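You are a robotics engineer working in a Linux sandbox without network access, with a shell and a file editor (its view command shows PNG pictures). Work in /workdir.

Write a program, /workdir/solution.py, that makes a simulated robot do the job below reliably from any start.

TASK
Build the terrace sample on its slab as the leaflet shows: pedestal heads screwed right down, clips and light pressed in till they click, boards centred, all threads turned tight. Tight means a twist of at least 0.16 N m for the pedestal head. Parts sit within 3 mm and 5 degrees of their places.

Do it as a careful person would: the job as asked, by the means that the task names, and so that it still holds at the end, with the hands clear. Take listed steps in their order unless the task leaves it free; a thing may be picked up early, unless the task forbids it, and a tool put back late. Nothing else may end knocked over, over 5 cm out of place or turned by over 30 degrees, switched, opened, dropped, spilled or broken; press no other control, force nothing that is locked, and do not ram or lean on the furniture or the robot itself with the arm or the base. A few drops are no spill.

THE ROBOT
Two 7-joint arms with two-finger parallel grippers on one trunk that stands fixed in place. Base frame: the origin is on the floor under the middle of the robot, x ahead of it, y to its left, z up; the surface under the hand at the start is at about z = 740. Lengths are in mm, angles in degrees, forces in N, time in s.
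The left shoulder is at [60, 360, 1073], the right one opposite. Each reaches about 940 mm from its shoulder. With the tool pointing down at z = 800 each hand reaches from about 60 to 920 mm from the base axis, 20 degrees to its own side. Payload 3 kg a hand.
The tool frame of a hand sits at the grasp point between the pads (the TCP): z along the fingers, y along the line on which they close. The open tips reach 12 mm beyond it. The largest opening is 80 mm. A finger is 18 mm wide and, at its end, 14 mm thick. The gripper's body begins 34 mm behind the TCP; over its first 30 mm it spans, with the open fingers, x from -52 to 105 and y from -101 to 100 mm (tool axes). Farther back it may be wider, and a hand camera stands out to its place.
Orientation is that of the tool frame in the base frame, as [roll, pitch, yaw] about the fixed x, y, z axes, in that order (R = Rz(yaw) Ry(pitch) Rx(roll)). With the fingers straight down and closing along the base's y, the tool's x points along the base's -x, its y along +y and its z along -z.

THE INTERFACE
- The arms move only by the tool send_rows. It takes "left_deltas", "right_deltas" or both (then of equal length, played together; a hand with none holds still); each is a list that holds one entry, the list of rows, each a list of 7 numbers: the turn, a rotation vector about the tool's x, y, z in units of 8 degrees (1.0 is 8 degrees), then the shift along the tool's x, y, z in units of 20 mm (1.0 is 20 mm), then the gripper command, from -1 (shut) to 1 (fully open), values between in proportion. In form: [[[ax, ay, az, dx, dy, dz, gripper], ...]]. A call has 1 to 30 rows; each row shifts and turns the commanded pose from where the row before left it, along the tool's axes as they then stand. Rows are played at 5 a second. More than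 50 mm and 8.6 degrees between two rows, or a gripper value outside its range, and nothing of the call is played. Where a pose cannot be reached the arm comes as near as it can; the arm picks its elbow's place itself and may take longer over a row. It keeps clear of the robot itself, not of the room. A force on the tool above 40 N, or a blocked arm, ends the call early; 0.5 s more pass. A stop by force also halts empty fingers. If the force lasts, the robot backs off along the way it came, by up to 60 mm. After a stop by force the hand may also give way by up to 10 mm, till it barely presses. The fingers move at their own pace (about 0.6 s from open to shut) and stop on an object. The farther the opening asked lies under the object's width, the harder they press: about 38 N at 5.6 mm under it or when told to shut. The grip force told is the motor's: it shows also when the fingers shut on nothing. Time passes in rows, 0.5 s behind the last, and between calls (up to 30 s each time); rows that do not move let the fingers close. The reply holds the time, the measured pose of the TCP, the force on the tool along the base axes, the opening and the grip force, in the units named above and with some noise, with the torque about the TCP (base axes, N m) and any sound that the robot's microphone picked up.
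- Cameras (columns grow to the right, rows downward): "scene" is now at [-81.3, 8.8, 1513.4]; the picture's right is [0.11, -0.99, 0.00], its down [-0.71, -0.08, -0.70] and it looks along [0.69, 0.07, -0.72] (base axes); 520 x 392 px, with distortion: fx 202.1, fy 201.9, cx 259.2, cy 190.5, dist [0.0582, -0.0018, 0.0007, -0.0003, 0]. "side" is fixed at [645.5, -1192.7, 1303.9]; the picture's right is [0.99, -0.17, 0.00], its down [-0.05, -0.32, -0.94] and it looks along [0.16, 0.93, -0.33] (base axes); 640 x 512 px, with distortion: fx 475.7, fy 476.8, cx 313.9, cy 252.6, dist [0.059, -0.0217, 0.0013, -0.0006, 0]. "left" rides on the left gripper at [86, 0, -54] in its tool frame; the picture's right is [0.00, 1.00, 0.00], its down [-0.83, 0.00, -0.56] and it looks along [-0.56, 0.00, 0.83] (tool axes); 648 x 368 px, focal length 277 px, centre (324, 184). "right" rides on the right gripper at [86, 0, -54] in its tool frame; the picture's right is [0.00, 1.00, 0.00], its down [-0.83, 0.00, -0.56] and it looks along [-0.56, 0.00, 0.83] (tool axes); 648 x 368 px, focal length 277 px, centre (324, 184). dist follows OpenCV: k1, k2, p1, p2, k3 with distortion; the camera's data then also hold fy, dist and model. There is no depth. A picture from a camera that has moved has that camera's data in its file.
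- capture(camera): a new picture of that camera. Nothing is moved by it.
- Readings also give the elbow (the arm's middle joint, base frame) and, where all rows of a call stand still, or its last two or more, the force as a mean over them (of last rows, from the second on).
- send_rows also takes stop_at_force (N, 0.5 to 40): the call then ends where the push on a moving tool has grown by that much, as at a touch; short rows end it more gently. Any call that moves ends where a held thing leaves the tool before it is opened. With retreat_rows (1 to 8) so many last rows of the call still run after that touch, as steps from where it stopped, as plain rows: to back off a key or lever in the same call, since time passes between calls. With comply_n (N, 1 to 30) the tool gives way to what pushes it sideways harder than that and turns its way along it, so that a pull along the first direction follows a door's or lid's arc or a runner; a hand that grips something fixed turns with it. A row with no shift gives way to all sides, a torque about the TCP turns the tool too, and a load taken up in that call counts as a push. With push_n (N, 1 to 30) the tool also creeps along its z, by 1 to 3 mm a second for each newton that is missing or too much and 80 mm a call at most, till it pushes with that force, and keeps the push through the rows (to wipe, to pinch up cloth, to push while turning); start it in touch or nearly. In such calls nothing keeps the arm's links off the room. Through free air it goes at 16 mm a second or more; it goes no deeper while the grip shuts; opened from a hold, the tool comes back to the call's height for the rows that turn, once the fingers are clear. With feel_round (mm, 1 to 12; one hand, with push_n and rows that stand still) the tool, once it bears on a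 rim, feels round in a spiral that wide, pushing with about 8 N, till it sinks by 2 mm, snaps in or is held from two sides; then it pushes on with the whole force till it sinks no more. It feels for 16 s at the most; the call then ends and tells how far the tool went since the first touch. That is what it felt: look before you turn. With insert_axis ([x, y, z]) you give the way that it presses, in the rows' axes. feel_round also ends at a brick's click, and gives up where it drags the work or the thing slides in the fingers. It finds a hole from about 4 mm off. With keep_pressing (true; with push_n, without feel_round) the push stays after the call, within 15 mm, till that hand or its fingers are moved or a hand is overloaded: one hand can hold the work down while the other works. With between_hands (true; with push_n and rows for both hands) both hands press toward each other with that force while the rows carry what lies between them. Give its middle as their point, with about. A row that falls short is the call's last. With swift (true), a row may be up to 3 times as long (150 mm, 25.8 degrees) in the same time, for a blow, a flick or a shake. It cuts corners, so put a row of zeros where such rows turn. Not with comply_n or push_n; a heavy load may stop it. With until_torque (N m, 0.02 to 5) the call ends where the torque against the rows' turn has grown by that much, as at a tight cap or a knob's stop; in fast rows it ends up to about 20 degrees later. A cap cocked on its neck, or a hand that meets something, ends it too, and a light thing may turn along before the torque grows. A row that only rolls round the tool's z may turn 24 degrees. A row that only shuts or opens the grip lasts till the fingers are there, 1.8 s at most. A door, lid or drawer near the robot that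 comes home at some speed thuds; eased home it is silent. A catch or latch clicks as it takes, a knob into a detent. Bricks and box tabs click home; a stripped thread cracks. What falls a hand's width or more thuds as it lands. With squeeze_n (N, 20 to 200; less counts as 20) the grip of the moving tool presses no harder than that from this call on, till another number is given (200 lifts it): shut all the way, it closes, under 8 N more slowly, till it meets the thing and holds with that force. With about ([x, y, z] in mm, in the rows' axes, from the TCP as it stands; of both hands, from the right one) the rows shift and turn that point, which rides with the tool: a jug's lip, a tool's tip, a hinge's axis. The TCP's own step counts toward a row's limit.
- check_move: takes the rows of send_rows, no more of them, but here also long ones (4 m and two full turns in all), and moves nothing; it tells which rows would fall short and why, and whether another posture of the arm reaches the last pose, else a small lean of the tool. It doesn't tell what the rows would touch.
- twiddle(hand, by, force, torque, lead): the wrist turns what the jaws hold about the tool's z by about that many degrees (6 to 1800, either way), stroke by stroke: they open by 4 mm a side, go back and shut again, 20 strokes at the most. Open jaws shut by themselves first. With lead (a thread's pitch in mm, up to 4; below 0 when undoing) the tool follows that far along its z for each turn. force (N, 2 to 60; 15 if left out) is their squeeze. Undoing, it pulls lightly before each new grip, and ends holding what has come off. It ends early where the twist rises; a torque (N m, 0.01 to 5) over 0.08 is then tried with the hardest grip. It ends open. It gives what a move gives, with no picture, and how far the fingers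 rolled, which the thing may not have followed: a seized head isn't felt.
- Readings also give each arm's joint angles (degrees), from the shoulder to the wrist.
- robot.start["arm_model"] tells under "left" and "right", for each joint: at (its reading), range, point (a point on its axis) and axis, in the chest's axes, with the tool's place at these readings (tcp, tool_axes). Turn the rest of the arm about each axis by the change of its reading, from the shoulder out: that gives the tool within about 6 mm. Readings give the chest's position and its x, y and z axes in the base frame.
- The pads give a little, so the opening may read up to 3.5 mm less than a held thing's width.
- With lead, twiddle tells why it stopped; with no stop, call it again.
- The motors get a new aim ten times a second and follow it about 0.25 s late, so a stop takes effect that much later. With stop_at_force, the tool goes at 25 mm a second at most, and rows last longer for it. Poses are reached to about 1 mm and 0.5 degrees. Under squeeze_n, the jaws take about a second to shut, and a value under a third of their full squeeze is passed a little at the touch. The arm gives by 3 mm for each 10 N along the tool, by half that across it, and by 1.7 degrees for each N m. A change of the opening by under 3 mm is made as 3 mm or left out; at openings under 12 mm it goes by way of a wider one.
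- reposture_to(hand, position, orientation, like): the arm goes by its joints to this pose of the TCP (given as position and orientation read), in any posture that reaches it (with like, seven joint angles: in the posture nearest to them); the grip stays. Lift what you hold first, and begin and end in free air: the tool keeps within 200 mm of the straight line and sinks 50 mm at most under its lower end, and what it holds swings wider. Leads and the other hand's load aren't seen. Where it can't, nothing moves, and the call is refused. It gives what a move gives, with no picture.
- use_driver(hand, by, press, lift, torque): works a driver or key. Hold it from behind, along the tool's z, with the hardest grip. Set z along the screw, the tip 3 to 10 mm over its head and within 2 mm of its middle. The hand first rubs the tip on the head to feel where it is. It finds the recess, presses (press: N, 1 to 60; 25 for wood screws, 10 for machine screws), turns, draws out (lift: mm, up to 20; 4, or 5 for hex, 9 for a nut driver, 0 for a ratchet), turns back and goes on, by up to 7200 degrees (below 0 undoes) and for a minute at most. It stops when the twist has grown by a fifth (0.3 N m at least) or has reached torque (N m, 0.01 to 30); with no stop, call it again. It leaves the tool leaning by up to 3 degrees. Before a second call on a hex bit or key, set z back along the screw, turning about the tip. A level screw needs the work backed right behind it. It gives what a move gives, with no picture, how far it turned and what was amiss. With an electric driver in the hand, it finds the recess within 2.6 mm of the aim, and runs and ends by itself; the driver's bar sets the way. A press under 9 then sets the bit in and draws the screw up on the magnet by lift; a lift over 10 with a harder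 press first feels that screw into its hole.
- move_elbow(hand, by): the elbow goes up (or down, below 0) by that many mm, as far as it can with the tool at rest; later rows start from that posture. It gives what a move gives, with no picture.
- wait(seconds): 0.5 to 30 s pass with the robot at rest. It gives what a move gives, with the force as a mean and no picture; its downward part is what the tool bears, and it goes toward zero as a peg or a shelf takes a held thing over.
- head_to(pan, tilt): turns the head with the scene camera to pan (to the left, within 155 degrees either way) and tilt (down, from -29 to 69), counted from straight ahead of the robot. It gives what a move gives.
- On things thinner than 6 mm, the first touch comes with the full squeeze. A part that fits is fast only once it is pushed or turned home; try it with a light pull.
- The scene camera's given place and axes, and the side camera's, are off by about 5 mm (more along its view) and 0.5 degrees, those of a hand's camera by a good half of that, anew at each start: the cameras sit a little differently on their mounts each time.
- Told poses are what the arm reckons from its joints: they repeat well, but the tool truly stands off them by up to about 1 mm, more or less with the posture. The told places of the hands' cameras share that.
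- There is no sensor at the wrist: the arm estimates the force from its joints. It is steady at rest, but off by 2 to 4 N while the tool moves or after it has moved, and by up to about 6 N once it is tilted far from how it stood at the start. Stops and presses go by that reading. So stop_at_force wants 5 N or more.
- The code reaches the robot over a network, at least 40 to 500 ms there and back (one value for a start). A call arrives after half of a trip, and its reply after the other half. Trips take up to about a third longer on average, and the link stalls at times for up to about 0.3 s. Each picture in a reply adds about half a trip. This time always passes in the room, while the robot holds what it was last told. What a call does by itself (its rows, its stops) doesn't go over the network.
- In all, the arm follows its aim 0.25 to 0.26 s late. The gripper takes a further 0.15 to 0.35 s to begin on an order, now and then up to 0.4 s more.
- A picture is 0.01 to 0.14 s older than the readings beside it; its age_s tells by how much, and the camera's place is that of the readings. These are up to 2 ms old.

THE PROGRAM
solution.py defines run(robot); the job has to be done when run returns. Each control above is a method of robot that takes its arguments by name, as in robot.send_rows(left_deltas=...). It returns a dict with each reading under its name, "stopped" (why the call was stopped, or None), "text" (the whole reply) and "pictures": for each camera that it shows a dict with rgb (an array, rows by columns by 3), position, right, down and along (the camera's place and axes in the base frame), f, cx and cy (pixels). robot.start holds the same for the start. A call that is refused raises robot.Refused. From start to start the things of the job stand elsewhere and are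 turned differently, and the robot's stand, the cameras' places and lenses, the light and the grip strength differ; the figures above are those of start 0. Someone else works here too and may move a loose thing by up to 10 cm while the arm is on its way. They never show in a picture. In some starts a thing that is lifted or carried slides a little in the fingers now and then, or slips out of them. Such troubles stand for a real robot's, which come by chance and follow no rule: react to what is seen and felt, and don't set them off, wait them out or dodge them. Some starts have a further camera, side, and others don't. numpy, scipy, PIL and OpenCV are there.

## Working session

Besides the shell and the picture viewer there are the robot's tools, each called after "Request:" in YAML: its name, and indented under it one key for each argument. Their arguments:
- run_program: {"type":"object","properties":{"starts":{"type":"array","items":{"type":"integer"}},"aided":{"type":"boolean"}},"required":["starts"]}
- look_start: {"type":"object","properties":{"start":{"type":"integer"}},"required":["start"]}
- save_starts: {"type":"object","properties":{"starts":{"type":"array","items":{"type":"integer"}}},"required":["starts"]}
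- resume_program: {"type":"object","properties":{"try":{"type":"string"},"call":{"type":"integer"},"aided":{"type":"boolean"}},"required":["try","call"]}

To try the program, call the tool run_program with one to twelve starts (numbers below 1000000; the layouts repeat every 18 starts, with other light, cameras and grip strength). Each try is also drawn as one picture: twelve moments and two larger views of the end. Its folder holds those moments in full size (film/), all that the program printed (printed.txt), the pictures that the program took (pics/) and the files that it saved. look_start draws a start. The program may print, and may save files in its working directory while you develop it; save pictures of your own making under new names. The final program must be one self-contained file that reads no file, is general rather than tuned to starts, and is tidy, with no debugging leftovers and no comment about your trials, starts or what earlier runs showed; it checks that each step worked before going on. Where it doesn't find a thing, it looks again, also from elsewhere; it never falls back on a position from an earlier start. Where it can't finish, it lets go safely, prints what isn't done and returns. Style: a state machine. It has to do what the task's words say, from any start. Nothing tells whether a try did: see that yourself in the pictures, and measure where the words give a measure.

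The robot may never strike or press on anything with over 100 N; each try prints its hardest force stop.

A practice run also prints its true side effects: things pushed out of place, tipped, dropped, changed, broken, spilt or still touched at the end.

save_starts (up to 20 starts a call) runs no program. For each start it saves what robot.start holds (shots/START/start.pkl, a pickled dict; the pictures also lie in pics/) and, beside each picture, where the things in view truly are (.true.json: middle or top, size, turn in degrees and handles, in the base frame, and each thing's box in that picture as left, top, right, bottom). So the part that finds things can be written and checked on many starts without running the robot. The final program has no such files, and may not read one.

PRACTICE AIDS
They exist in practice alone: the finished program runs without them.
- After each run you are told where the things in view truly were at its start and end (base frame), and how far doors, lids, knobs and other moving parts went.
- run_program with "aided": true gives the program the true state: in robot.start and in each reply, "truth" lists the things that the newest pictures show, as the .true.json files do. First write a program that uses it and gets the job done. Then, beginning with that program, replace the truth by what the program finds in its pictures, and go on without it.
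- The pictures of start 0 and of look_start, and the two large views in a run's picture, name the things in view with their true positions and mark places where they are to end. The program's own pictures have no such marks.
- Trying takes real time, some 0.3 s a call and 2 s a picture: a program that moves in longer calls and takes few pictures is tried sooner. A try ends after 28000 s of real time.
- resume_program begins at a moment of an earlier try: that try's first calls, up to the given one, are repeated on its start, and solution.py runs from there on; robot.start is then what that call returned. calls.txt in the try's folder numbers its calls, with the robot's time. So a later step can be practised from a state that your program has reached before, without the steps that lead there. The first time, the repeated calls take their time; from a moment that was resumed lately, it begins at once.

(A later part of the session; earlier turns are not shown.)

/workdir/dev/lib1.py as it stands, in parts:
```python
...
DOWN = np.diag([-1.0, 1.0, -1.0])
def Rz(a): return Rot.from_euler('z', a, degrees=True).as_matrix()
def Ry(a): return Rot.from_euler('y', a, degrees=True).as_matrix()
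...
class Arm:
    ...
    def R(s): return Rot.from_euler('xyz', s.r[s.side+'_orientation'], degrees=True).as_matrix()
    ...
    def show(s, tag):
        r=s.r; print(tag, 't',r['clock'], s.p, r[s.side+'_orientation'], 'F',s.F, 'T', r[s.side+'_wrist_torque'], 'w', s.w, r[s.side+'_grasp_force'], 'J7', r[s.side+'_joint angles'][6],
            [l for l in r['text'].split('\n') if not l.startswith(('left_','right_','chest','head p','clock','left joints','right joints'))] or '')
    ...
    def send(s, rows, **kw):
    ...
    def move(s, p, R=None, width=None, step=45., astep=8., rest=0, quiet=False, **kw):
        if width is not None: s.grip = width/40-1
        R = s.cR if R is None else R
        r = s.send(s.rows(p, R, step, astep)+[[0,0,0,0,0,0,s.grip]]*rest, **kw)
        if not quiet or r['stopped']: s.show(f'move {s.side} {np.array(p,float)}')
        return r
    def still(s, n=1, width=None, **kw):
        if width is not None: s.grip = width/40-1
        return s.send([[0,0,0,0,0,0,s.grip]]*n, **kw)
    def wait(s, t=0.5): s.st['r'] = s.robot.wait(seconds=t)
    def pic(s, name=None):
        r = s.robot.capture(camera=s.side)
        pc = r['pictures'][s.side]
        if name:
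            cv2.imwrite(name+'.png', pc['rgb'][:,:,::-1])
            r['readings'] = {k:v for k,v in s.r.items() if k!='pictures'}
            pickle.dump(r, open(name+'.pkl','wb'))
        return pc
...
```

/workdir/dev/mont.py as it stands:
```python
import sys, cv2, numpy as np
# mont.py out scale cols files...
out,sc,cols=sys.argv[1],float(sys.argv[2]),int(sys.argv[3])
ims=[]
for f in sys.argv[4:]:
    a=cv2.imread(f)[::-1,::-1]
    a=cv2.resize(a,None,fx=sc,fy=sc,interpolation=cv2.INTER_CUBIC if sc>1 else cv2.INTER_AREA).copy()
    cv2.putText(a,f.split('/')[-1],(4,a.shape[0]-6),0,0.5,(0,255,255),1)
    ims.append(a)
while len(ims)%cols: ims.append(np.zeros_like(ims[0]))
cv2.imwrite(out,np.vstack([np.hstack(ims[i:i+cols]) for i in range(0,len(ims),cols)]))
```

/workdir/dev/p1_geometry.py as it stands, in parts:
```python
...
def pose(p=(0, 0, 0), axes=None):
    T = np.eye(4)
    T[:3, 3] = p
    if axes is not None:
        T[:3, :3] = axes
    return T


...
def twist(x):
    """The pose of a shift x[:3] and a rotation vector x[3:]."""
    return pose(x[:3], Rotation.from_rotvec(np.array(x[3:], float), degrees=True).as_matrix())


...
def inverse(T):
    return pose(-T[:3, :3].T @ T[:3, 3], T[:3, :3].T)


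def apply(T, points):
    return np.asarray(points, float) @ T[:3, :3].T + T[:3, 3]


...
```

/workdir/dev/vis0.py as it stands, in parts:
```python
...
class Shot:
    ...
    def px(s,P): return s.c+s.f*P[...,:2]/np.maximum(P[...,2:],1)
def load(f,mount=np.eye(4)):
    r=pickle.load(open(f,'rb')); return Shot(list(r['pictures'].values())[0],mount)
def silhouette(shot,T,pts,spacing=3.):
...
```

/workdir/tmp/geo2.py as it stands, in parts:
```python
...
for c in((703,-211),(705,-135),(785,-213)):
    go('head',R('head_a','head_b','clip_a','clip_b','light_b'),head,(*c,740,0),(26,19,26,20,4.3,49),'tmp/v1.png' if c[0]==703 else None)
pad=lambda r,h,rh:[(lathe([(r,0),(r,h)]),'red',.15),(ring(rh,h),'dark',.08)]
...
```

View /workdir/start0/pics/000_side.png

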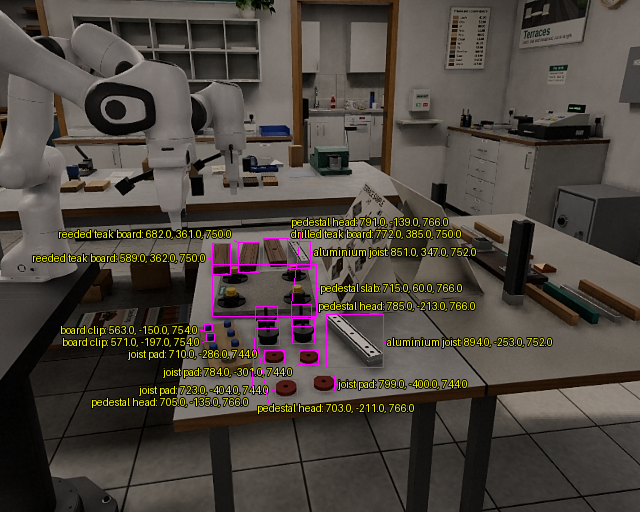

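```bash
cd /workdir; cat > tmp/plan.py <<'E'
import json,glob,numpy as np,cv2,pickle
def truth(k):
    d={}
    for f in glob.glob(f'shots/{k}/pics/*.true.json'):
        j=json.load(open(f)); j=j['things'] if isinstance(j,dict) else j
        for t in j: d[(t['name'],tuple(np.round(t['centre'])))]=t
    return list(d.values())
if __name__=='__main__':
  ims=[]
  S=.5
  def P(x,y): return (int((560-y)*S),int((1060-x)*S))
  for k in range(18):
    im=np.full((int(600*S),int(1080*S),3),255,np.uint8)
    for sy in(360,-360):
        cv2.circle(im,P(60,sy),int(805*S),(200,200,255),1); cv2.circle(im,P(60,sy),int(890*S),(255,220,200),1)
    for t in truth(k):
        c=t['centre'];s=t['size'];a=np.radians(t['yaw']);R=np.array([[np.cos(a),-np.sin(a)],[np.sin(a),np.cos(a)]])
        if any(n in t['name'] for n in('head','pad','clip')): cv2.circle(im,P(*c[:2]),int(s[0]/2*S),(0,0,200) if 'pad' in t['name'] else (0,0,0),1)
        else:
            q=[P(*(c[:2]+R@np.array([i*s[0]/2,j*s[1]/2]))) for i,j in((1,1),(1,-1),(-1,-1),(-1,1))]
            cv2.polylines(im,[np.array(q)],True,(0,100,0) if 'drilled' in t['name'] else (0,0,0),1)
        if 'joist' in t['name'] and 'pad' not in t['name']: print(k,np.round(c[:2]),round(t['yaw']),round(np.hypot(c[0]-60,abs(c[1])-360)))
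    cv2.line(im,P(510,560),P(510,-520),(150,150,150)); cv2.putText(im,str(k),(5,20),0,.7,(0,0,0),2)
    ims.append(im)
  cv2.imwrite('tmp/v.png',np.vstack([np.hstack(ims[i:i+3]) for i in range(0,18,3)]))
E
python tmp/plan.py | paste - - ; python -c "
import json;print(json.load(open('shots/0/pics/000_right.true.json')))" | cut -c1-900
```

```text
0 [851. 347.] 4 791	0 [ 894. -253.] 15 841
1 [852. 325.] -3 793	1 [ 895. -266.] -13 840
2 [855. 420.] 11 797	2 [ 855. -225.] -2 806
3 [868. 398.] 2 809	3 [ 893. -237.] 11 842
4 [857. 349.] -8 797	4 [ 931. -218.] 16 882
5 [941. 368.] -36 881	5 [ 855. -242.] 1 804
6 [851. 410.] -1 793	6 [ 891. -260.] -18 837
7 [861. 417.] -13 803	7 [ 864. -240.] 0 813
8 [860. 387.] 4 800	8 [ 891. -251.] -25 838
9 [842. 392.] 2 783	9 [ 876. -261.] 10 822
10 [903. 398.] -22 844	10 [ 863. -245.] -3 811
11 [852. 416.] -9 794	11 [ 855. -253.] 4 802
12 [837. 334.] 1 777	12 [ 898. -222.] 10 849
13 [878. 374.] 0 818	13 [ 877. -267.] 16 822
14 [837. 334.] -1 777	14 [ 887. -251.] -11 834
15 [865. 399.] 8 806	15 [ 884. -267.] 12 829
16 [864. 411.] 5 806	16 [ 850. -255.] -1 797
17 [861. 377.] 3 801	17 [ 859. -211.] -5 813
{'time_s': 0.0, 'things': [{'name': 'pedestal slab', 'centre': [715.0, 60.0, 766.0], 'size': [270.0, 270.0, 53.0], 'yaw': -94.0, 'tilt': 0, 'foot_top_z': [740.0, 793.0], 'box': [412, 105, 648, 261]}, {'name': 'joist pad', 'centre': [710.0, -286.0, 744.0], 'size': [42.0, 40.0, 8.0], 'yaw': -82.0, 'tilt': 0, 'foot_top_z': [740.0, 748.0], 'box': [288, 178, 314, 202]}, {'name': 'joist pad', 'centre': [723.0, -404.0, 744.0], 'size': [42.0, 40.0, 8.0], 'yaw': -89.0, 'tilt': 0, 'foot_top_z': [740.0, 748.0], 'box': [217, 185, 244, 208]}, {'name': 'joist pad', 'centre': [784.0, -301.0, 744.0], 'size': [42.0, 40.0, 8.0], 'yaw': -86.0, 'tilt': 0, 'foot_top_z':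 [740.0, 748.0], 'box': [283, 214, 307, 235]}, {'name': 'joist pad', 'centre': [799.0, -400.0, 744.0], 'size': [42.0, 40.0, 8.0], 'yaw': -116.0, 'tilt': 0, 'foot_top_z': [740.0, 748.0], 'box': [228, 220, 253, 240]}, {'name': 'aluminium joist',
```

View /workdir/tmp/v.png

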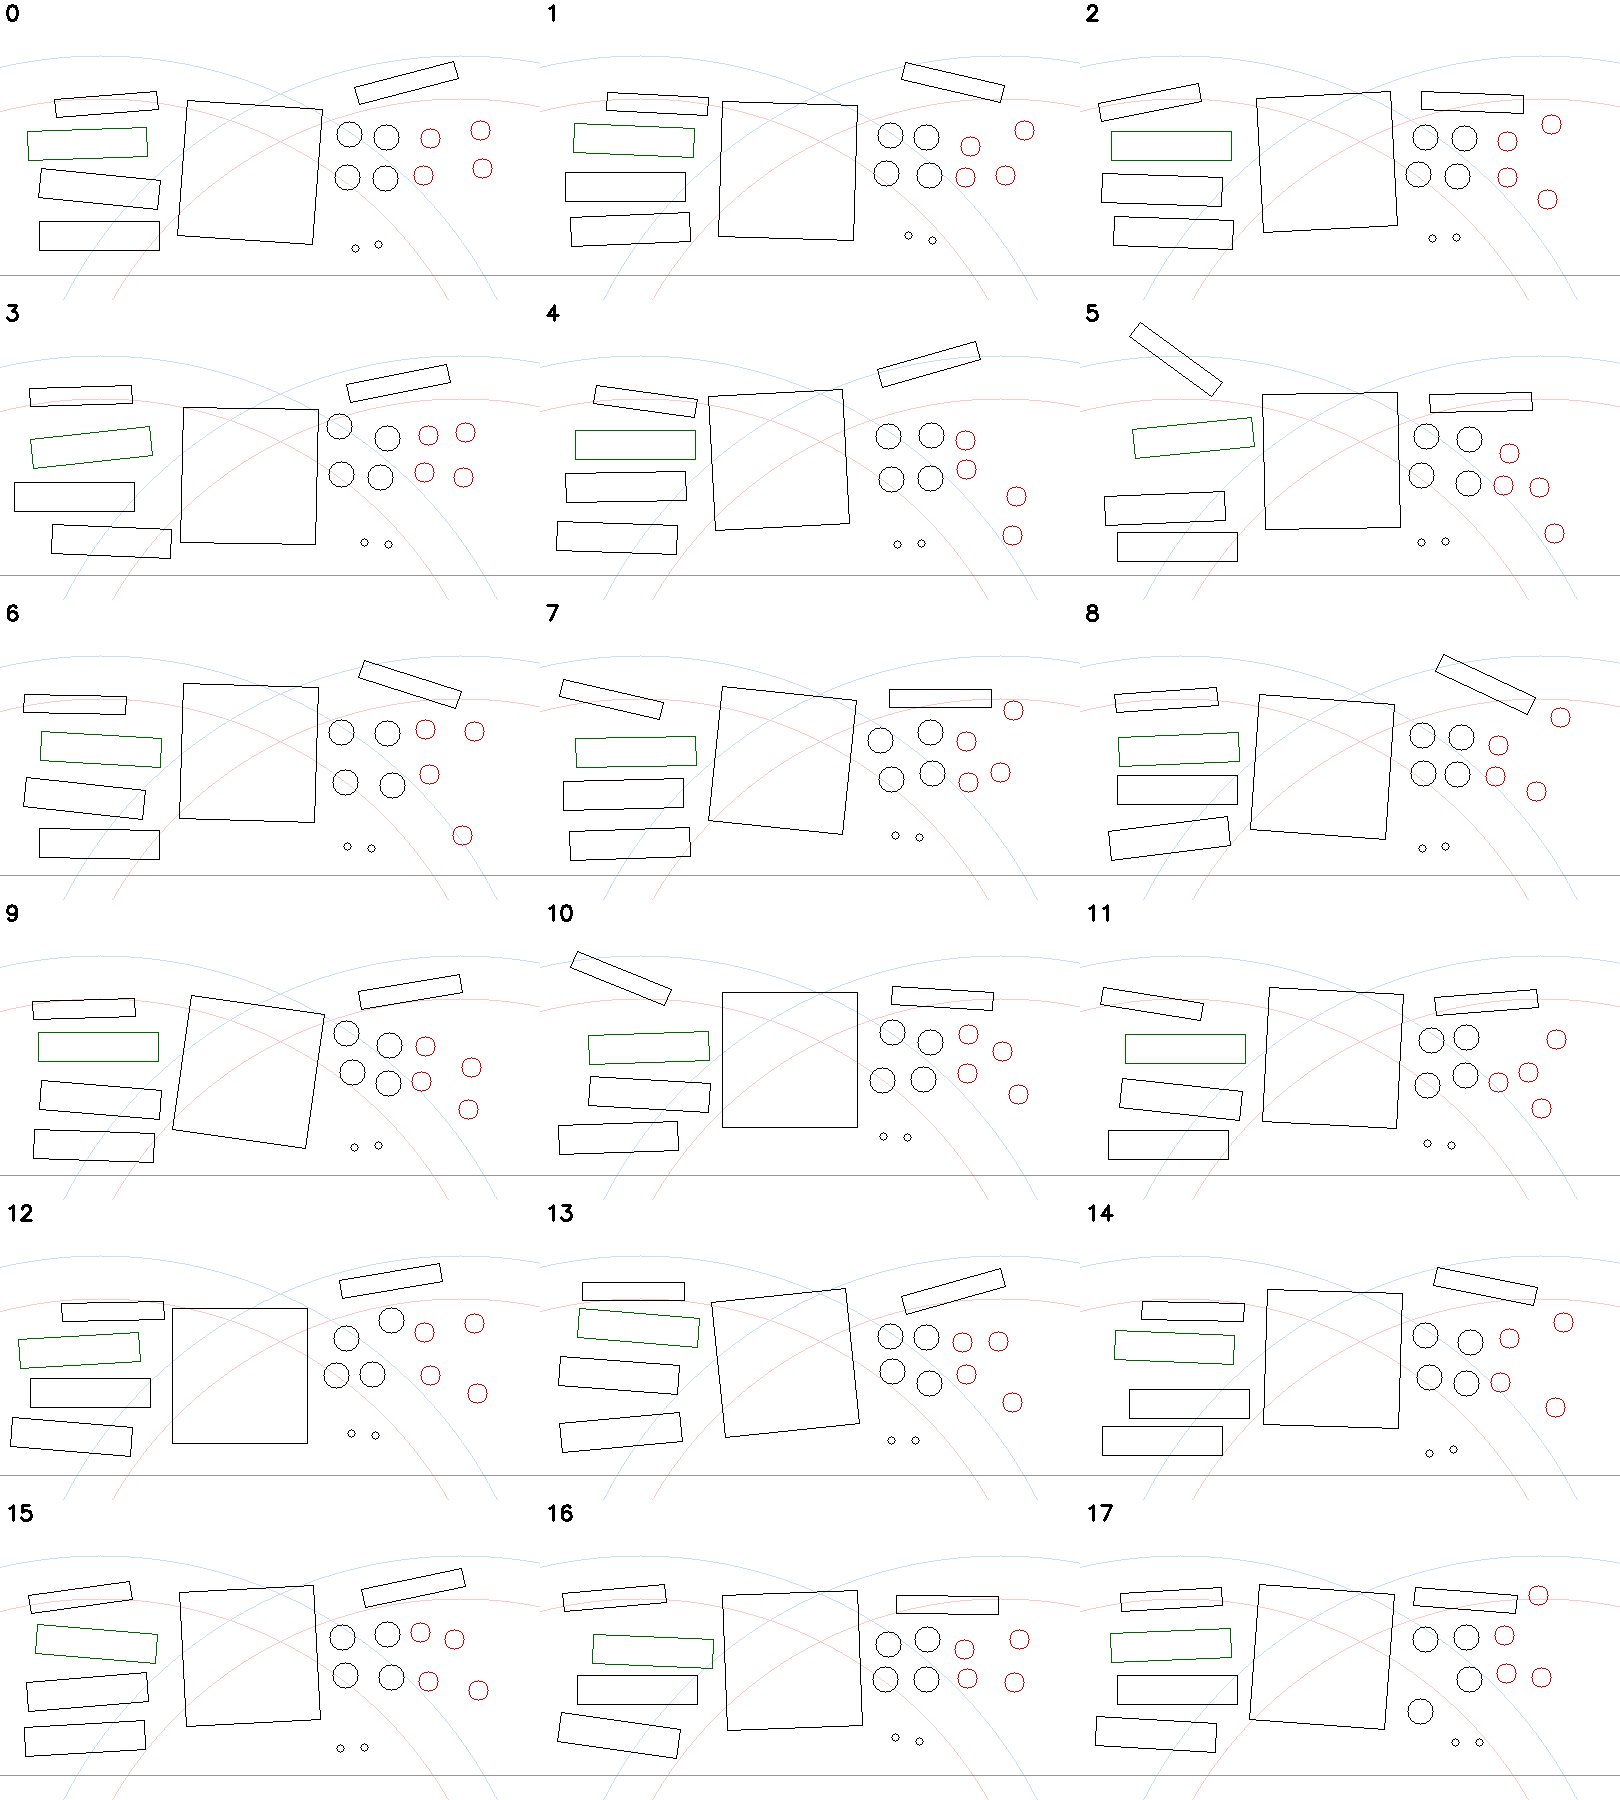

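```bash
cd /workdir; cut -c1-330 runs/006_start0/printed.txt | tail -22; echo; cut -c1-250 runs/007_start0/printed.txt | tail -42; cat dev/e6.py
```

```text
move right [ 703. -211.  763.] t 7.0 [ 703.  -211.2  762.6] [-179.9, -0.1, -135.1] F [-0.5  0.1  1.2] T [0.05, -0.14, 0.13] w 64.0 0.1 J7 -26.8 
closed t 9.7 [ 702.9 -210.7  762.7] [-179.9, -0.1, -135.2] F [-0.8 -0.8 -0.2] T [0.16, -0.17, 0.08] w 50.0 37.9 J7 -26.7 
move right [ 703. -211.  860.] t 11.5 [ 702.9 -211.1  859.9] [-179.9, -0.1, -135.2] F [-0.3 -2.  -1. ] T [0.24, -0.12, 0.09] w 50.0 37.8 J7 -27.6 
move right [620.6 -13.  870. ] t 13.8 [620.1 -12.8 869.8] [179.8, 0.2, -134.8] F [-0.1 -0.9  0.4] T [0.05, -0.08, 0.14] w 50.0 37.9 J7 -8.2 
move right [620.6 -13.  822. ] t 15.5 [619.8 -12.6 821.7] [179.8, 0.2, -134.8] F [ 0.1  0.  -0.7] T [0.02, -0.1, 0.09] w 50.0 38.1 J7 -7.5 
move right [620.6 -13.  790. ] t 17.6 [620.7 -13.5 811.9] [-180.0, 0.2, -134.9] F [-0.6 -0.3 -0.3] T [0.06, -0.05, 0.03] w 49.6 36.9 J7 -7.3 ["stopped in row 7 (right hand): the force on the tool changed by as much as was asked; the commanded pose now lies on the row's line, as far along as the tool got"]
seated t 18.7 [620.7 -13.4 811.9] [-180.0, 0.2, -134.9] F [-1.2 -2.7  0.4] T [0.07, -0.06, 0.05] w 49.6 37.5 J7 -7.3 
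twiddle t 37.2 [620.6 -13.3 809. ] [179.9, -0.3, 165.1] F [-0.9 -0.3 -0.9] T [0.11, -0.17, 0.12] w 64.0 0.1 J7 45.8 ['fingers rolled: 240.0', 'strokes: 3']
twiddle t 55.6 [620.7 -13.6 807. ] [-180.0, -0.1, 105.2] F [-0.6  0.4 -0.1] T [0.12, -0.08, 0.08] w 64.0 0.1 J7 98.7 ['fingers rolled: 240.0', 'strokes: 2']
twiddle t 83.7 [621.  -13.2 803.9] [179.9, 0.6, -135.1] F [-0.7 -1.5 -1.3] T [0.39, -0.11, 0.08] w 64.0 0.0 J7 -6.4 ['fingers rolled: 240.0', 'strokes: 3']
twiddle t 102.6 [620.7 -13.5 801.4] [179.1, -0.2, 165.0] F [ 1.1  0.  -0.3] T [0.0, 0.02, 0.04] w 64.0 0.1 J7 45.6 ['fingers rolled: 240.0', 'strokes: 3']
twiddle t 127.9 [620.5 -13.7 800. ] [-179.6, 0.9, -79.9] F [-0.8 -0.6  0.1] T [0.33, -0.18, 0.24] w 64.0 0.1 J7 -54.9 ['fingers rolled: 114.0', 'strokes: 3', 'stopped: the twist at the wrist rose to the torque asked for']
move right [620.6 -13.7 860. ] t 130.3 [620.7 -13.9 860.3] [-179.6, 0.9, -79.9] F [ 0.1 -0.5 -1.4] T [0.06, 0.0, 0.03] w 64.0 0.0 J7 -56.5 
move right [568.5 -13.  860.4] t 134.3 [568.7 -12.8 860.4] [179.8, 30.1, 179.7] F [-0.7 -0.1 -1.2] T [0.09, -0.21, 0.1] w 64.0 0.1 J7 64.1 

roll 90 t 21.1 [620.6 -13.3 810.8] [-180.0, 0.1, 138.8] F [-0.3 -2.5  0.2] T [0.23, -0.15, 0.16] w 49.6 37.8 J7 69.0 ['stopped in row 4 (right hand): the torque grew by the amount asked; the commanded pose is now the measured one']
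open t 22.3 [620.6 -13.2 810.8] [-180.0, 0.0, 138.8] F [-0.5 -1.2  0.4] T [0.21, -0.17, 0.16] w 63.6 0.1 J7 69.0 
roll -270 t 25.3 [620.4 -12.9 811. ] [179.7, 0.0, 49.0] F [-1.3  0.  -0.2] T [0.02, -0.12, 0.09] w 63.6 0.0 J7 -171.8 
shut t 27.1 [620.9 -13.3 810.7] [179.7, 0.0, 48.7] F [-1.3 -0.1 -0.3] T [-0.07, -0.01, 0.12] w 49.6 37.8 J7 -171.7 
roll 270 t 30.8 [620.8 -13.4 807.7] [179.7, 0.1, 138.7] F [-0.6 -0.6 -0.3] T [0.27, -0.15, 0.14] w 49.6 38.1 J7 69.0 
open t 32.8 [620.5 -13.5 808.3] [179.7, 0.1, 138.7] F [-0.5 -1.  -0.9] T [0.17, -0.13, 0.18] w 63.6 0.0 J7 69.0 
roll -270 t 35.8 [620.5 -13.7 808.2] [179.8, -0.1, 48.8] F [-0.5 -1.3  0.8] T [0.24, 0.0, 0.1] w 63.6 0.0 J7 -171.6 
shut t 37.5 [620.7 -13.4 807.7] [179.9, 0.0, 48.5] F [-0.7 -1.7  0.9] T [0.21, -0.08, 0.01] w 49.6 37.3 J7 -171.4 
roll 270 t 42.9 [620.8 -13.4 804.7] [179.9, 0.0, 138.6] F [0.2 0.6 0.4] T [0.05, -0.03, 0.08] w 49.6 37.9 J7 69.1 
open t 44.9 [620.8 -13.5 805.9] [179.9, 0.0, 138.6] F [-1.6 -0.2  0.5] T [-0.01, -0.25, 0.04] w 63.6 0.1 J7 69.1 
roll -270 t 48.0 [620.7 -13.7 806. ] [179.8, 0.0, 48.9] F [ 0.6  1.  -0.2] T [0.01, -0.06, 0.19] w 63.6 0.2 J7 -171.5 
shut t 50.0 [620.7 -13.4 806.3] [179.8, 0.0, 48.7] F [ 0.9  0.7 -0.8] T [0.04, -0.04, 0.2] w 49.6 38.1 J7 -171.4 
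roll 270 t 53.0 [620.6 -13.5 803.2] [179.9, 0.1, 138.5] F [-1.9  0.8 -1. ] T [0.08, -0.23, -0.01] w 49.6 37.9 J7 69.1 
roll -270 t 57.2 [620.2 -13.3 803.5] [179.6, 0.0, 49.0] F [-2.  -0.5  1.5] T [0.13, -0.18, 0.0] w 63.6 0.1 J7 -171.3 
roll 150 t 61.7 [620.9 -13.1 801.8] [179.8, 0.1, -101.5] F [-0.2 -0.8  0.6] T [0.18, 0.17, 0.2] w 49.6 38.1 J7 -36.4 
roll 4 t 62.5 [620.9 -13.  801.7] [179.8, -0.1, -105.4] F [-1.2 -1.5  0.6] T [0.39, -0.22, 0.09] w 49.6 38.1 J7 -33.0 
roll 4 t 63.4 [621.  -13.1 801.7] [179.8, 0.1, -109.4] F [-0.4  1.4  0.5] T [0.01, -0.09, 0.13] w 49.6 37.8 J7 -29.5 
roll 4 t 64.2 [621.  -13.1 801.7] [179.8, 0.1, -113.0] F [ 0.  -1.1 -0.7] T [0.16, -0.18, 0.29] w 49.6 37.4 J7 -26.3 
roll 4 t 65.0 [621.  -13.1 801.6] [179.7, 0.1, -117.2] F [-0.1  0.4  1.3] T [0.05, -0.22, 0.39] w 49.6 38.1 J7 -22.6 
roll 4 t 65.8 [621.  -13.1 801.6] [179.8, 0.0, -121.2] F [-3.   0.8  1.1] T [-0.1, -0.35, 0.31] w 49.6 38.1 J7 -19.1 
roll 4 t 66.6 [621.1 -13.1 801.5] [179.7, 0.0, -125.1] F [-0.3 -0.5 -0.3] T [0.29, -0.11, 0.34] w 49.6 37.6 J7 -15.6 
roll 4 t 67.4 [621.1 -13.1 801.5] [179.7, 0.0, -129.2] F [0.4 0.6 0.8] T [0.14, -0.02, 0.37] w 49.6 37.8 J7 -12.1 
roll 4 t 69.0 [621.1 -13.1 801.4] [179.8, 0.0, -133.1] F [ 0.1 -1.5  0.5] T [0.39, -0.08, 0.28] w 49.6 37.5 J7 -8.6 
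roll 4 t 70.6 [620.4 -12.6 801.4] [179.7, -0.2, -134.5] F [-0.2  1.4 -0.2] T [0.36, 0.04, 1.7] w 49.6 37.8 J7 -7.3 
roll 4 t 71.4 [619.1 -12.1 801.4] [179.8, 0.0, -138.2] F [-6.6  2.8 -1.7] T [0.32, -0.25, 1.86] w 50.0 38.3 J7 -4.0 
roll 4 t 72.3 [618.  -12.8 801.5] [179.9, -0.1, -142.6] F [-7.1 -0.1 -1.6] T [0.16, -0.02, 1.82] w 50.4 38.2 J7 0.0 
roll 4 t 73.1 [617.6 -12.5 801.4] [179.9, -0.4, -146.8] F [-10.3   2.9  -1.5] T [0.23, -0.16, 1.34] w 50.8 38.0 J7 3.8 
roll 4 t 73.9 [617.3 -12.2 801.2] [180.0, -0.5, -151.2] F [-8.7  0.9  1.7] T [0.3, 0.0, 1.37] w 50.4 37.7 J7 7.6 
roll 4 t 74.8 [618.3 -11.4 801.2] [-180.0, -0.4, -155.6] F [-8.3  1.5 -0.5] T [0.12, -0.08, 1.14] w 50.0 37.9 J7 11.5 
roll 4 t 75.8 [618.8 -11.3 801.1] [180.0, -0.1, -160.1] F [-6.6  2.2 -2.3] T [0.22, -0.36, 0.81] w 49.6 36.7 J7 15.5 
roll 4 t 76.6 [618.9 -11.4 801. ] [-180.0, -0.2, -162.8] F [-5.   1.6 -2.7] T [0.33, -0.13, 1.49] w 49.2 36.5 J7 17.8 
roll 4 t 77.4 [619.1 -11.3 801. ] [-180.0, -0.1, -166.0] F [-3.7  5.3 -1.3] T [0.0, 0.04, 2.06] w 49.6 37.9 J7 20.6 
roll 4 t 78.2 [618.8 -11.1 801. ] [-180.0, -0.2, -170.4] F [-6.1  2.7 -1.6] T [0.13, -0.15, 1.64] w 50.4 37.9 J7 24.5 
roll 4 t 79.0 [618.4 -11.3 801.4] [180.0, -0.1, -174.6] F [-6.3  6.1 -2. ] T [0.02, 0.02, 1.59] w 50.8 38.4 J7 28.2 
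roll 4 t 79.8 [618.6 -11.2 801.4] [-180.0, 0.1, -178.9] F [-5.7  4.4 -3. ] T [0.32, -0.17, 1.49] w 50.8 38.3 J7 32.1 
roll 4 t 80.6 [618.8 -11.1 801.4] [-180.0, -0.2, 176.9] F [-4.   6.5 -3.3] T [0.15, -0.23, 1.22] w 50.4 37.8 J7 35.6 
roll 4 t 81.5 [618.9 -11.7 801.4] [180.0, -0.1, 172.0] F [-5.9  5.4 -3.1] T [0.17, -0.19, 0.87] w 50.0 37.7 J7 39.9 
roll 4 t 82.3 [619.6 -11.7 801.2] [-180.0, -0.3, 168.6] F [-3.1  3.3 -2.4] T [0.16, 0.01, 1.34] w 49.2 36.4 J7 42.8 
roll 4 t 83.1 [619.4 -11.6 801.2] [180.0, -0.1, 165.7] F [-2.9  5.7 -4.3] T [-0.12, -0.13, 1.79] w 49.6 37.2 J7 45.4 
roll 4 t 83.9 [619.7 -11.4 801.2] [180.0, -0.1, 161.6] F [-3.7  3.9 -4.5] T [0.07, -0.17, 1.74] w 50.0 37.7 J7 49.0 
roll 4 t 84.7 [620.1 -11.5 801.2] [180.0, -0.2, 157.4] F [-1.   3.8 -3.8] T [0.08, -0.08, 1.68] w 50.4 38.6 J7 52.6 
move right [620.3 -13.5 862.1] t 87.7 [619.8 -13.8 864.7] [180.0, -0.2, 154.3] F [ 0.8 -0.6  0.1] T [0.26, 0.0, 0.11] w 63.6 0.0 J7 55.5 
def run(robot):
    st = {'r': robot.start}
    L, R = Arm(robot,'left',st), Arm(robot,'right',st)
    R.grip=-1
    def roll(deg, lead=0, step=22.5, **kw):
        n=int(np.ceil(abs(deg)/step))
        try: R.send([[0,0,deg/n/8,0,0,lead*deg/360/n/20,R.grip]]*n, **kw)
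        except robot.Refused as e:
            print('refused', e); R.send([[0,0,deg/n/8,0,0,lead*deg/360/n/20,R.grip]]*n, swift=True, **kw)
        R.show(f'roll {deg}')
    roll(90,4,until_torque=0.25)
    for k in range(3):
        R.still(1,width=64); R.show('open'); roll(-270); R.still(1,width=0); R.show('shut'); roll(270,4,until_torque=0.25)
    R.still(1,width=64); roll(-270); R.still(1,width=0)
    roll(150,4,until_torque=0.25)
    for k in range(26):
        roll(4,4)
        if 'crack' in R.r['text']: break
    R.still(1,width=64); R.move(R.p+[0,0,60])
```

```bash
cd /workdir; python dev/mont.py tmp/v.png 0.45 6 $(for k in $(seq 0 17); do echo shots/$k/pics/000_left.png shots/$k/pics/000_right.png; done)
```

```text
(no output)
```

View /workdir/tmp/v.png

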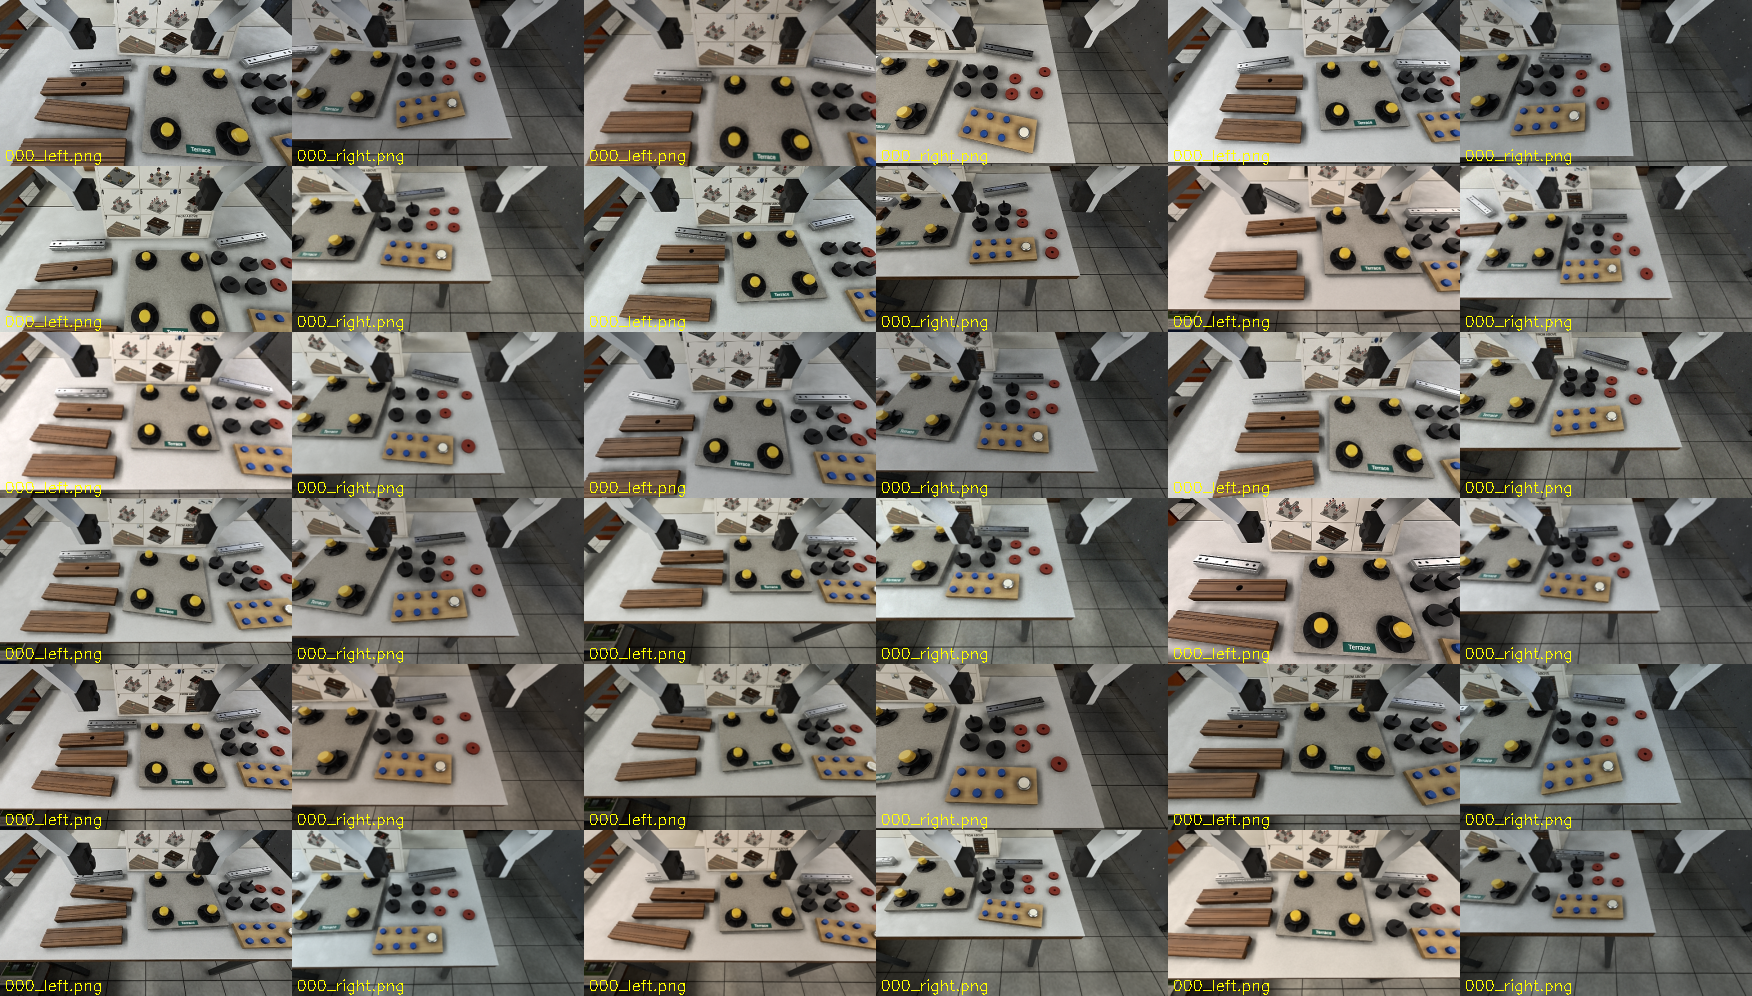

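```bash
cd /workdir; cat > tmp/leaf.py <<'E'
import sys; sys.path.insert(0,'dev'); sys.path.insert(0,'tmp')
from vis0 import *
from plan import truth
ims=[]
for k in range(18):
    s=pickle.load(open(f'shots/{k}/start.pkl','rb'))
    if k==0: print(s['arm_model']['right']['range'],s['arm_model']['right']['axis'][6])
    sh=Shot(s['pictures']['left'])
    X,Y=np.meshgrid(np.arange(1020,800,-1.3),np.arange(560,-220,-1.3),indexing='ij')
    uv=sh.px(apply(inverse(sh.cam),np.dstack([X,Y,X*0+740]))).astype(np.float32)
    im=cv2.remap(sh.raw[:,:,::-1].copy(),uv[...,0],uv[...,1],cv2.INTER_LINEAR)
    for y in range(500,-201,-100): cv2.line(im,(int((560-y)/1.3),0),(int((560-y)/1.3),200),(0,255,255) if y==300 else (255,0,0),1)
    for x in (900,950): cv2.line(im,(0,int((1020-x)/1.3)),(700,int((1020-x)/1.3)),(0,255,255) if x==900 else (255,0,0),1)
    for t in truth(k):
        if 'alumin' in t['name']: cv2.circle(im,(int((560-t['centre'][1])/1.3),int((1020-t['centre'][0])/1.3)),4,(0,0,255),-1)
    cv2.putText(im,str(k),(5,20),0,.7,(0,0,255),2); ims.append(im)
cv2.imwrite('tmp/v.png',np.vstack([np.hstack(ims[i:i+3]) for i in range(0,18,3)]))
# finger outline, back-projected on the plane x=+9 of the tool
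r=pickle.load(open('runs/008_start0/clip_done.pkl','rb')); sh=Shot(r['pictures']['left'],twist(np.load('tmp/mount_start0_left.npy')))
rd=r['readings']; T=pose(rd['left_position'],Rotation.from_euler('xyz',rd['left_orientation'],degrees=True).as_matrix()); print(rd['left_width'])
Z,Y=np.meshgrid(np.arange(-40,25,.125),np.arange(-70,70,.125),indexing='ij')
uv=sh.px(apply(inverse(sh.cam)@T,np.dstack([Y*0+9,Y,Z]))).astype(np.float32)
im=cv2.remap(sh.raw[:,:,::-1].copy(),uv[...,0],uv[...,1],cv2.INTER_CUBIC)
for y in range(-60,70,10): cv2.line(im,((y+70)*8,0),((y+70)*8,600),(255,0,0) if y else (0,0,255),1)
for z in range(-30,25,10): cv2.line(im,(0,(z+40)*8),(1200,(z+40)*8),(255,0,0) if z else (0,0,255),1)
cv2.imwrite('tmp/v1.png',im)
E
python tmp/leaf.py
```

```text
[[-164.0, 164.0], [-99.0, 99.0], [-164.0, 164.0], [6.0, 174.0], [-164.0, 164.0], [-33.0, 179.0], [-209.0, 119.0]] [-0.0003, 0.0, -1.0]
32.4
```

View /workdir/tmp/v.png

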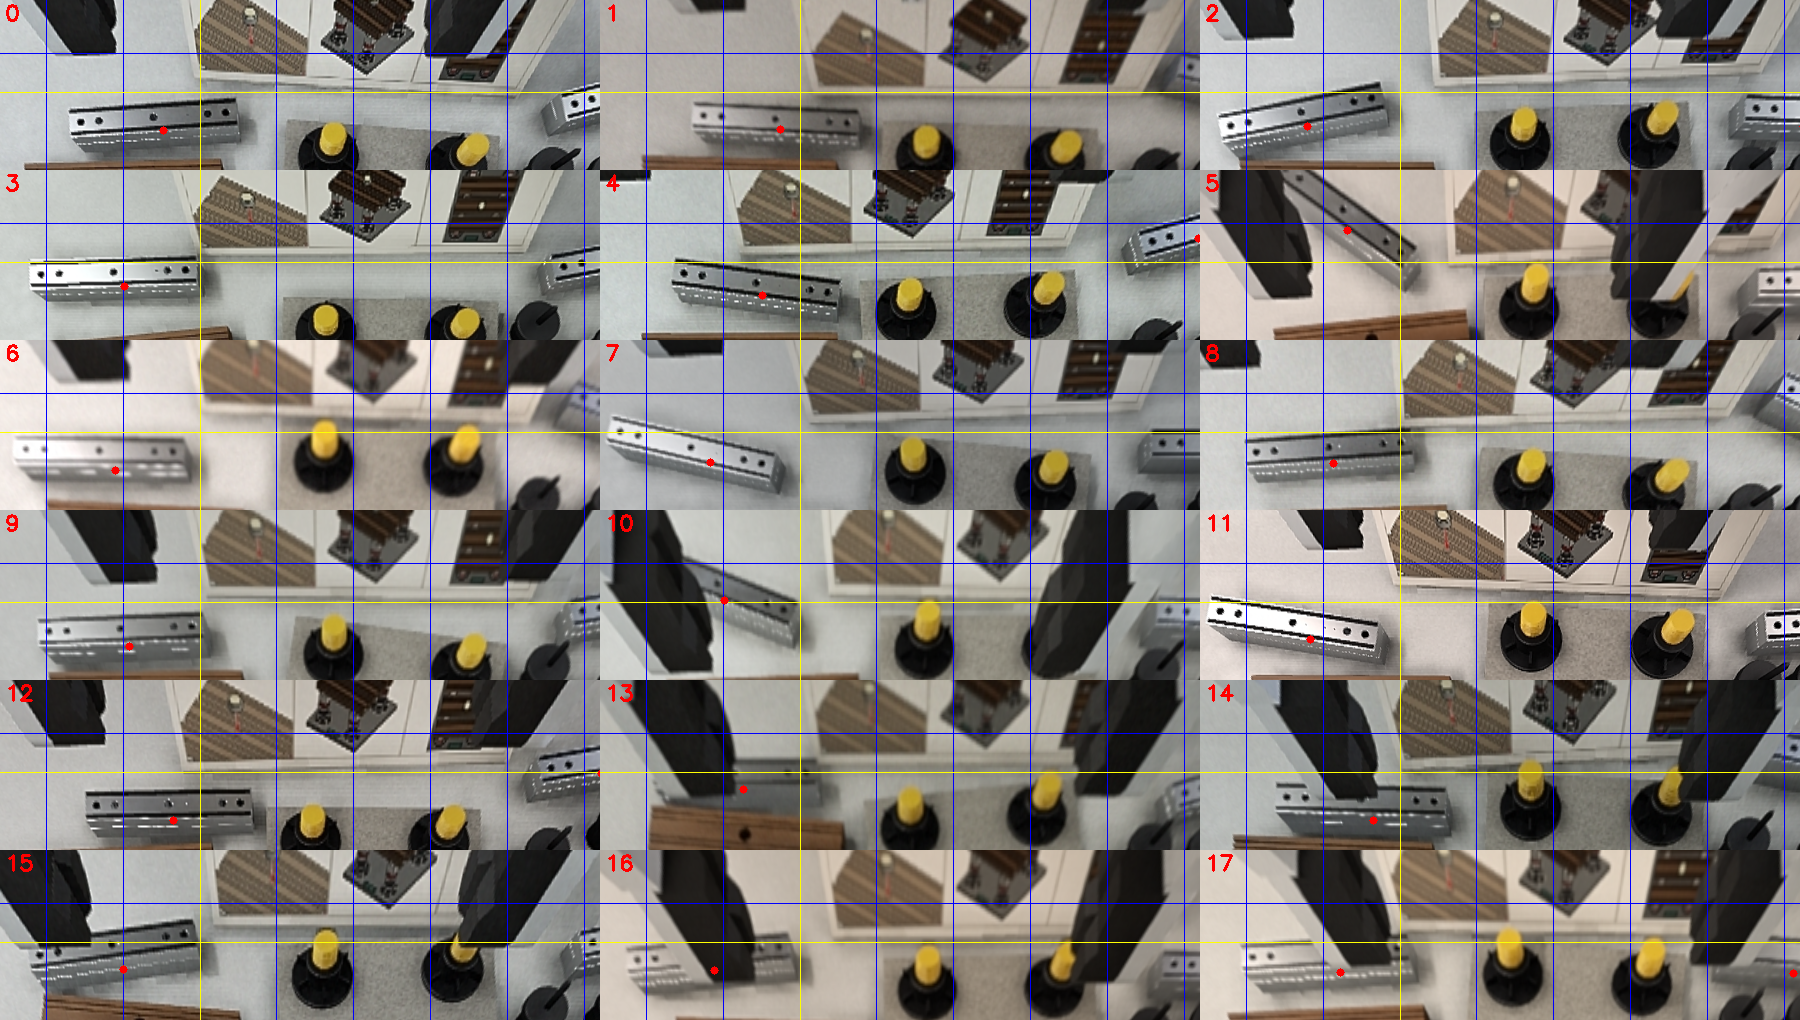

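View /workdir/tmp/v1.png

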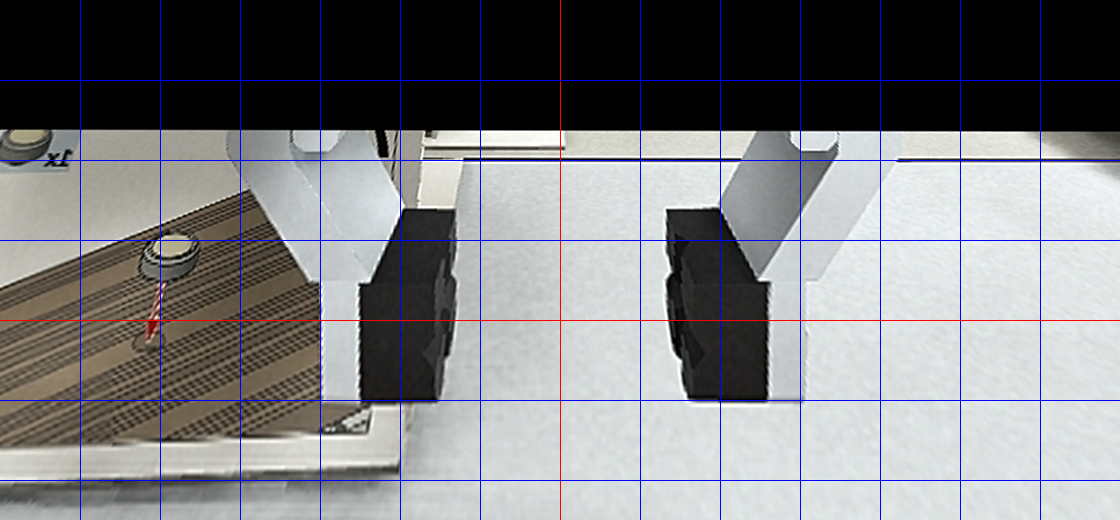

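```bash
cd /workdir; cat > dev/e8.py <<'E'
import sys, io
def run(robot):
    out=sys.stdout; sys.stdout=open('log.txt','w')
    try: run2(robot)
    finally: sys.stdout.close(); sys.stdout=out
def near(T,name,p):
    return min([t for t in T if name in t['name']],key=lambda t:np.hypot(t['centre'][0]-p[0],t['centre'][1]-p[1]))
def run2(robot):
    st = {'r': robot.start}; T0=robot.start['truth']
    L, R = Arm(robot,'left',st), Arm(robot,'right',st)
    slab=truth(robot,'slab')[0]; sx=slab['centre'][0]
    def tr(side,name): print([(t['centre'],t['yaw'],t['tilt']) for t in robot.capture(camera=side)['truth'] if name in t['name']])
    def pick(A,p,G,w,up=70):
        p=np.array(p,float)
        A.move(p+[0,0,80],G,width=w,rest=1,quiet=True); A.move(p,G,step=20,rest=1,stop_at_force=10); A.still(1,width=0); A.show('shut'); A.move(p+[0,0,up],step=20,rest=2)
    def both(dl,dr,n,**kw):
        a=[[0,0,0,*map(float,L.cR.T@dl/n/20),L.grip]]*n; b=[[0,0,0,*map(float,R.cR.T@dr/n/20),R.grip]]*n
        st['r']=robot.send_rows(left_deltas=[a],right_deltas=[b],**kw); L.cp=L.cp+dl; R.cp=R.cp+dr; L.show('both L'); R.show('both R')
    if sx==715:
        L.move([560,400,1000],DOWN,quiet=True)
        pick(R,[614.5,-293.5,765.5],Rz(20)@DOWN,46); R.move([660,-100,870],quiet=True); R.move([690,60,870],quiet=True)
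        # light on the drilled board needs the left arm: lay the board on the slab instead
        R.move([600,-250,900],quiet=True)
        b=near(T0,'drilled',(772,385)); c=np.array(b['centre']); c[2]=765
        print(b)
        pick(L,c,Rz(b['yaw']-90 if abs(b['yaw'])<45 else b['yaw'])@DOWN,70,up=90); L.pic('drilled')
        L.move([715,60,860],Rz(-4)@DOWN,quiet=True); L.move([715,60,795],step=20,rest=1,quiet=True); L.move([715,60,770],step=2,stop_at_force=6); L.still(1,width=70); L.move([715,60,880],rest=2); L.pic('board_down'); tr('left','drilled'); L.move([560,400,1000],quiet=True)
        b=near(robot.capture(camera='right')['truth'],'drilled',(715,60)); c=np.array(b['centre'])
        R.move([c[0],c[1],860],rest=3); R.pic('light_hover'); R.move([c[0],c[1],815],step=20,rest=2); R.move([c[0],c[1],780],step=2,stop_at_force=6)
        R.still(8,push_n=26); R.show('pushed'); R.pic('light_in'); R.still(1,width=46); R.move(R.p+[0,0,70],rest=3); R.pic('light_done')
    if sx==740:
        L.move([560,400,1000],DOWN,quiet=True)
        j=near(T0,'aluminium',(931,-218)); c=np.array(j['centre']); n=Rz(j['yaw'])[:,0]
        G=Rz(j['yaw'])@Ry(-35)@DOWN
        p=c-n*1; p[2]=800
        R.move([760,-250,950],G,width=60); R.move(p+[-40,0,50],G); R.move(p,G,step=20,rest=2)
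        R.move(p-[0,0,35],step=2,stop_at_force=6); R.move(R.cp-[0,0,4],rest=1);R.move(R.cp-[0,0,4],rest=1)
        for k in range(4):
            R.move(R.cp-n*18,step=4)
        R.pic('drag1'); R.move(R.cp+[0,0,20],step=10); R.move(R.cp+[-20,0,50],rest=2); tr('right','aluminium')
        R.move([600,-300,1000],DOWN,quiet=True)
        j=near(T0,'aluminium',(857,349)); c=np.array(j['centre']); n=Rz(j['yaw'])[:,0]; c[2]=764.5; c-=n*3
        G=Rz(j['yaw'])@Ry(-15)@Rz(-90)@DOWN
        L.move([740,380,900],G,width=50,quiet=True); L.move(c-G[:,2]*60,rest=3); L.pic('joist0'); L.move(c,step=15,stop_at_force=10,rest=1); L.still(1,width=0); L.show('shut'); tr('left','aluminium')
        L.move(c+[-10,0,60],step=15,rest=2); L.pic('joist1'); tr('left','aluminium')
        L.move([700,250,880],Rz(90-j['yaw'])@G,rest=3); L.pic('joist2'); tr('left','aluminium'); L.wait(10); tr('left','aluminium'); L.show('waited')
        L.move(c+[-10,0,100],G); L.move(c+[0,0,12],step=20); L.move(c-[0,0,5],step=2,stop_at_force=6); L.still(1,width=50); L.move(c-G[:,2]*70)
    if sx==754:
        T=lambda x,y,z:np.array([753.4,62.2,z])+Rz(-1.6)@np.array([x,y,0])
        R.move([600,-200,900],Rz(88)@DOWN,width=56,quiet=True); L.move([600,300,900],Rz(-92)@DOWN,width=56,quiet=True)
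        R.move(T(-88,-80,830),rest=1); L.move(T(-88,80,830),rest=2)
        d=np.array([0,0,-47.]); both(d,d,4,stop_at_force=10)
        L.grip=R.grip=-1; z=np.zeros(3); both(z,z,4)
        for k in range(2): d=np.array([-40.,0,0]); both(d,d,8)
        L.grip=R.grip=0.4; both(z,z,4); d=np.array([0,0,60.]); both(d,d,4); L.move([560,400,950],DOWN,quiet=True)
        R.move([600,-50,900],DOWN,rest=2); tr('right','slab')
        h=near(T0,'head',(700,-135)); c=np.array(h['centre']); c[2]=763; pick(R,c,Rz(90)@DOWN,64,up=90)
        s=near(robot.capture(camera='right')['truth'],'slab',(670,60)); q=np.array(s['centre'])+Rz(s['yaw']+90)@np.array([88,-80,0]); q[2]=850
        R.move(q,Rz(90)@DOWN,rest=2); R.pic('head_hover'); R.move(q-[0,0,28],step=15,rest=1); R.move(q-[0,0,50],step=2,stop_at_force=6)
        def roll(deg, lead=0, step=22.5, **kw):
            n=int(np.ceil(abs(deg)/step)); r=R.send([[0,0,deg/n/8,0,0,lead*deg/360/n/20,R.grip]]*n, **kw); R.show(f'roll {deg}'); return r
        R.still(1,width=64); R.pic('head_loose'); roll(-110)
        for k in range(6):
            R.still(1,width=0,squeeze_n=20); R.show('shut'); r=roll(250,4,until_torque=0.45)
            if r['stopped']:
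                R.wait(.5); R.show('rest'); roll(3); R.wait(.5); R.show('rest'); R.still(1,width=64); R.wait(.5); R.show('opened'); break
            R.still(1,width=64); roll(-250)
        R.move(R.p+[0,0,70],rest=3); R.pic('head_done'); tr('right','slab'); tr('right','head')
E
cat dev/lib1.py dev/e8.py > solution.py
```

```text
(no output)
```

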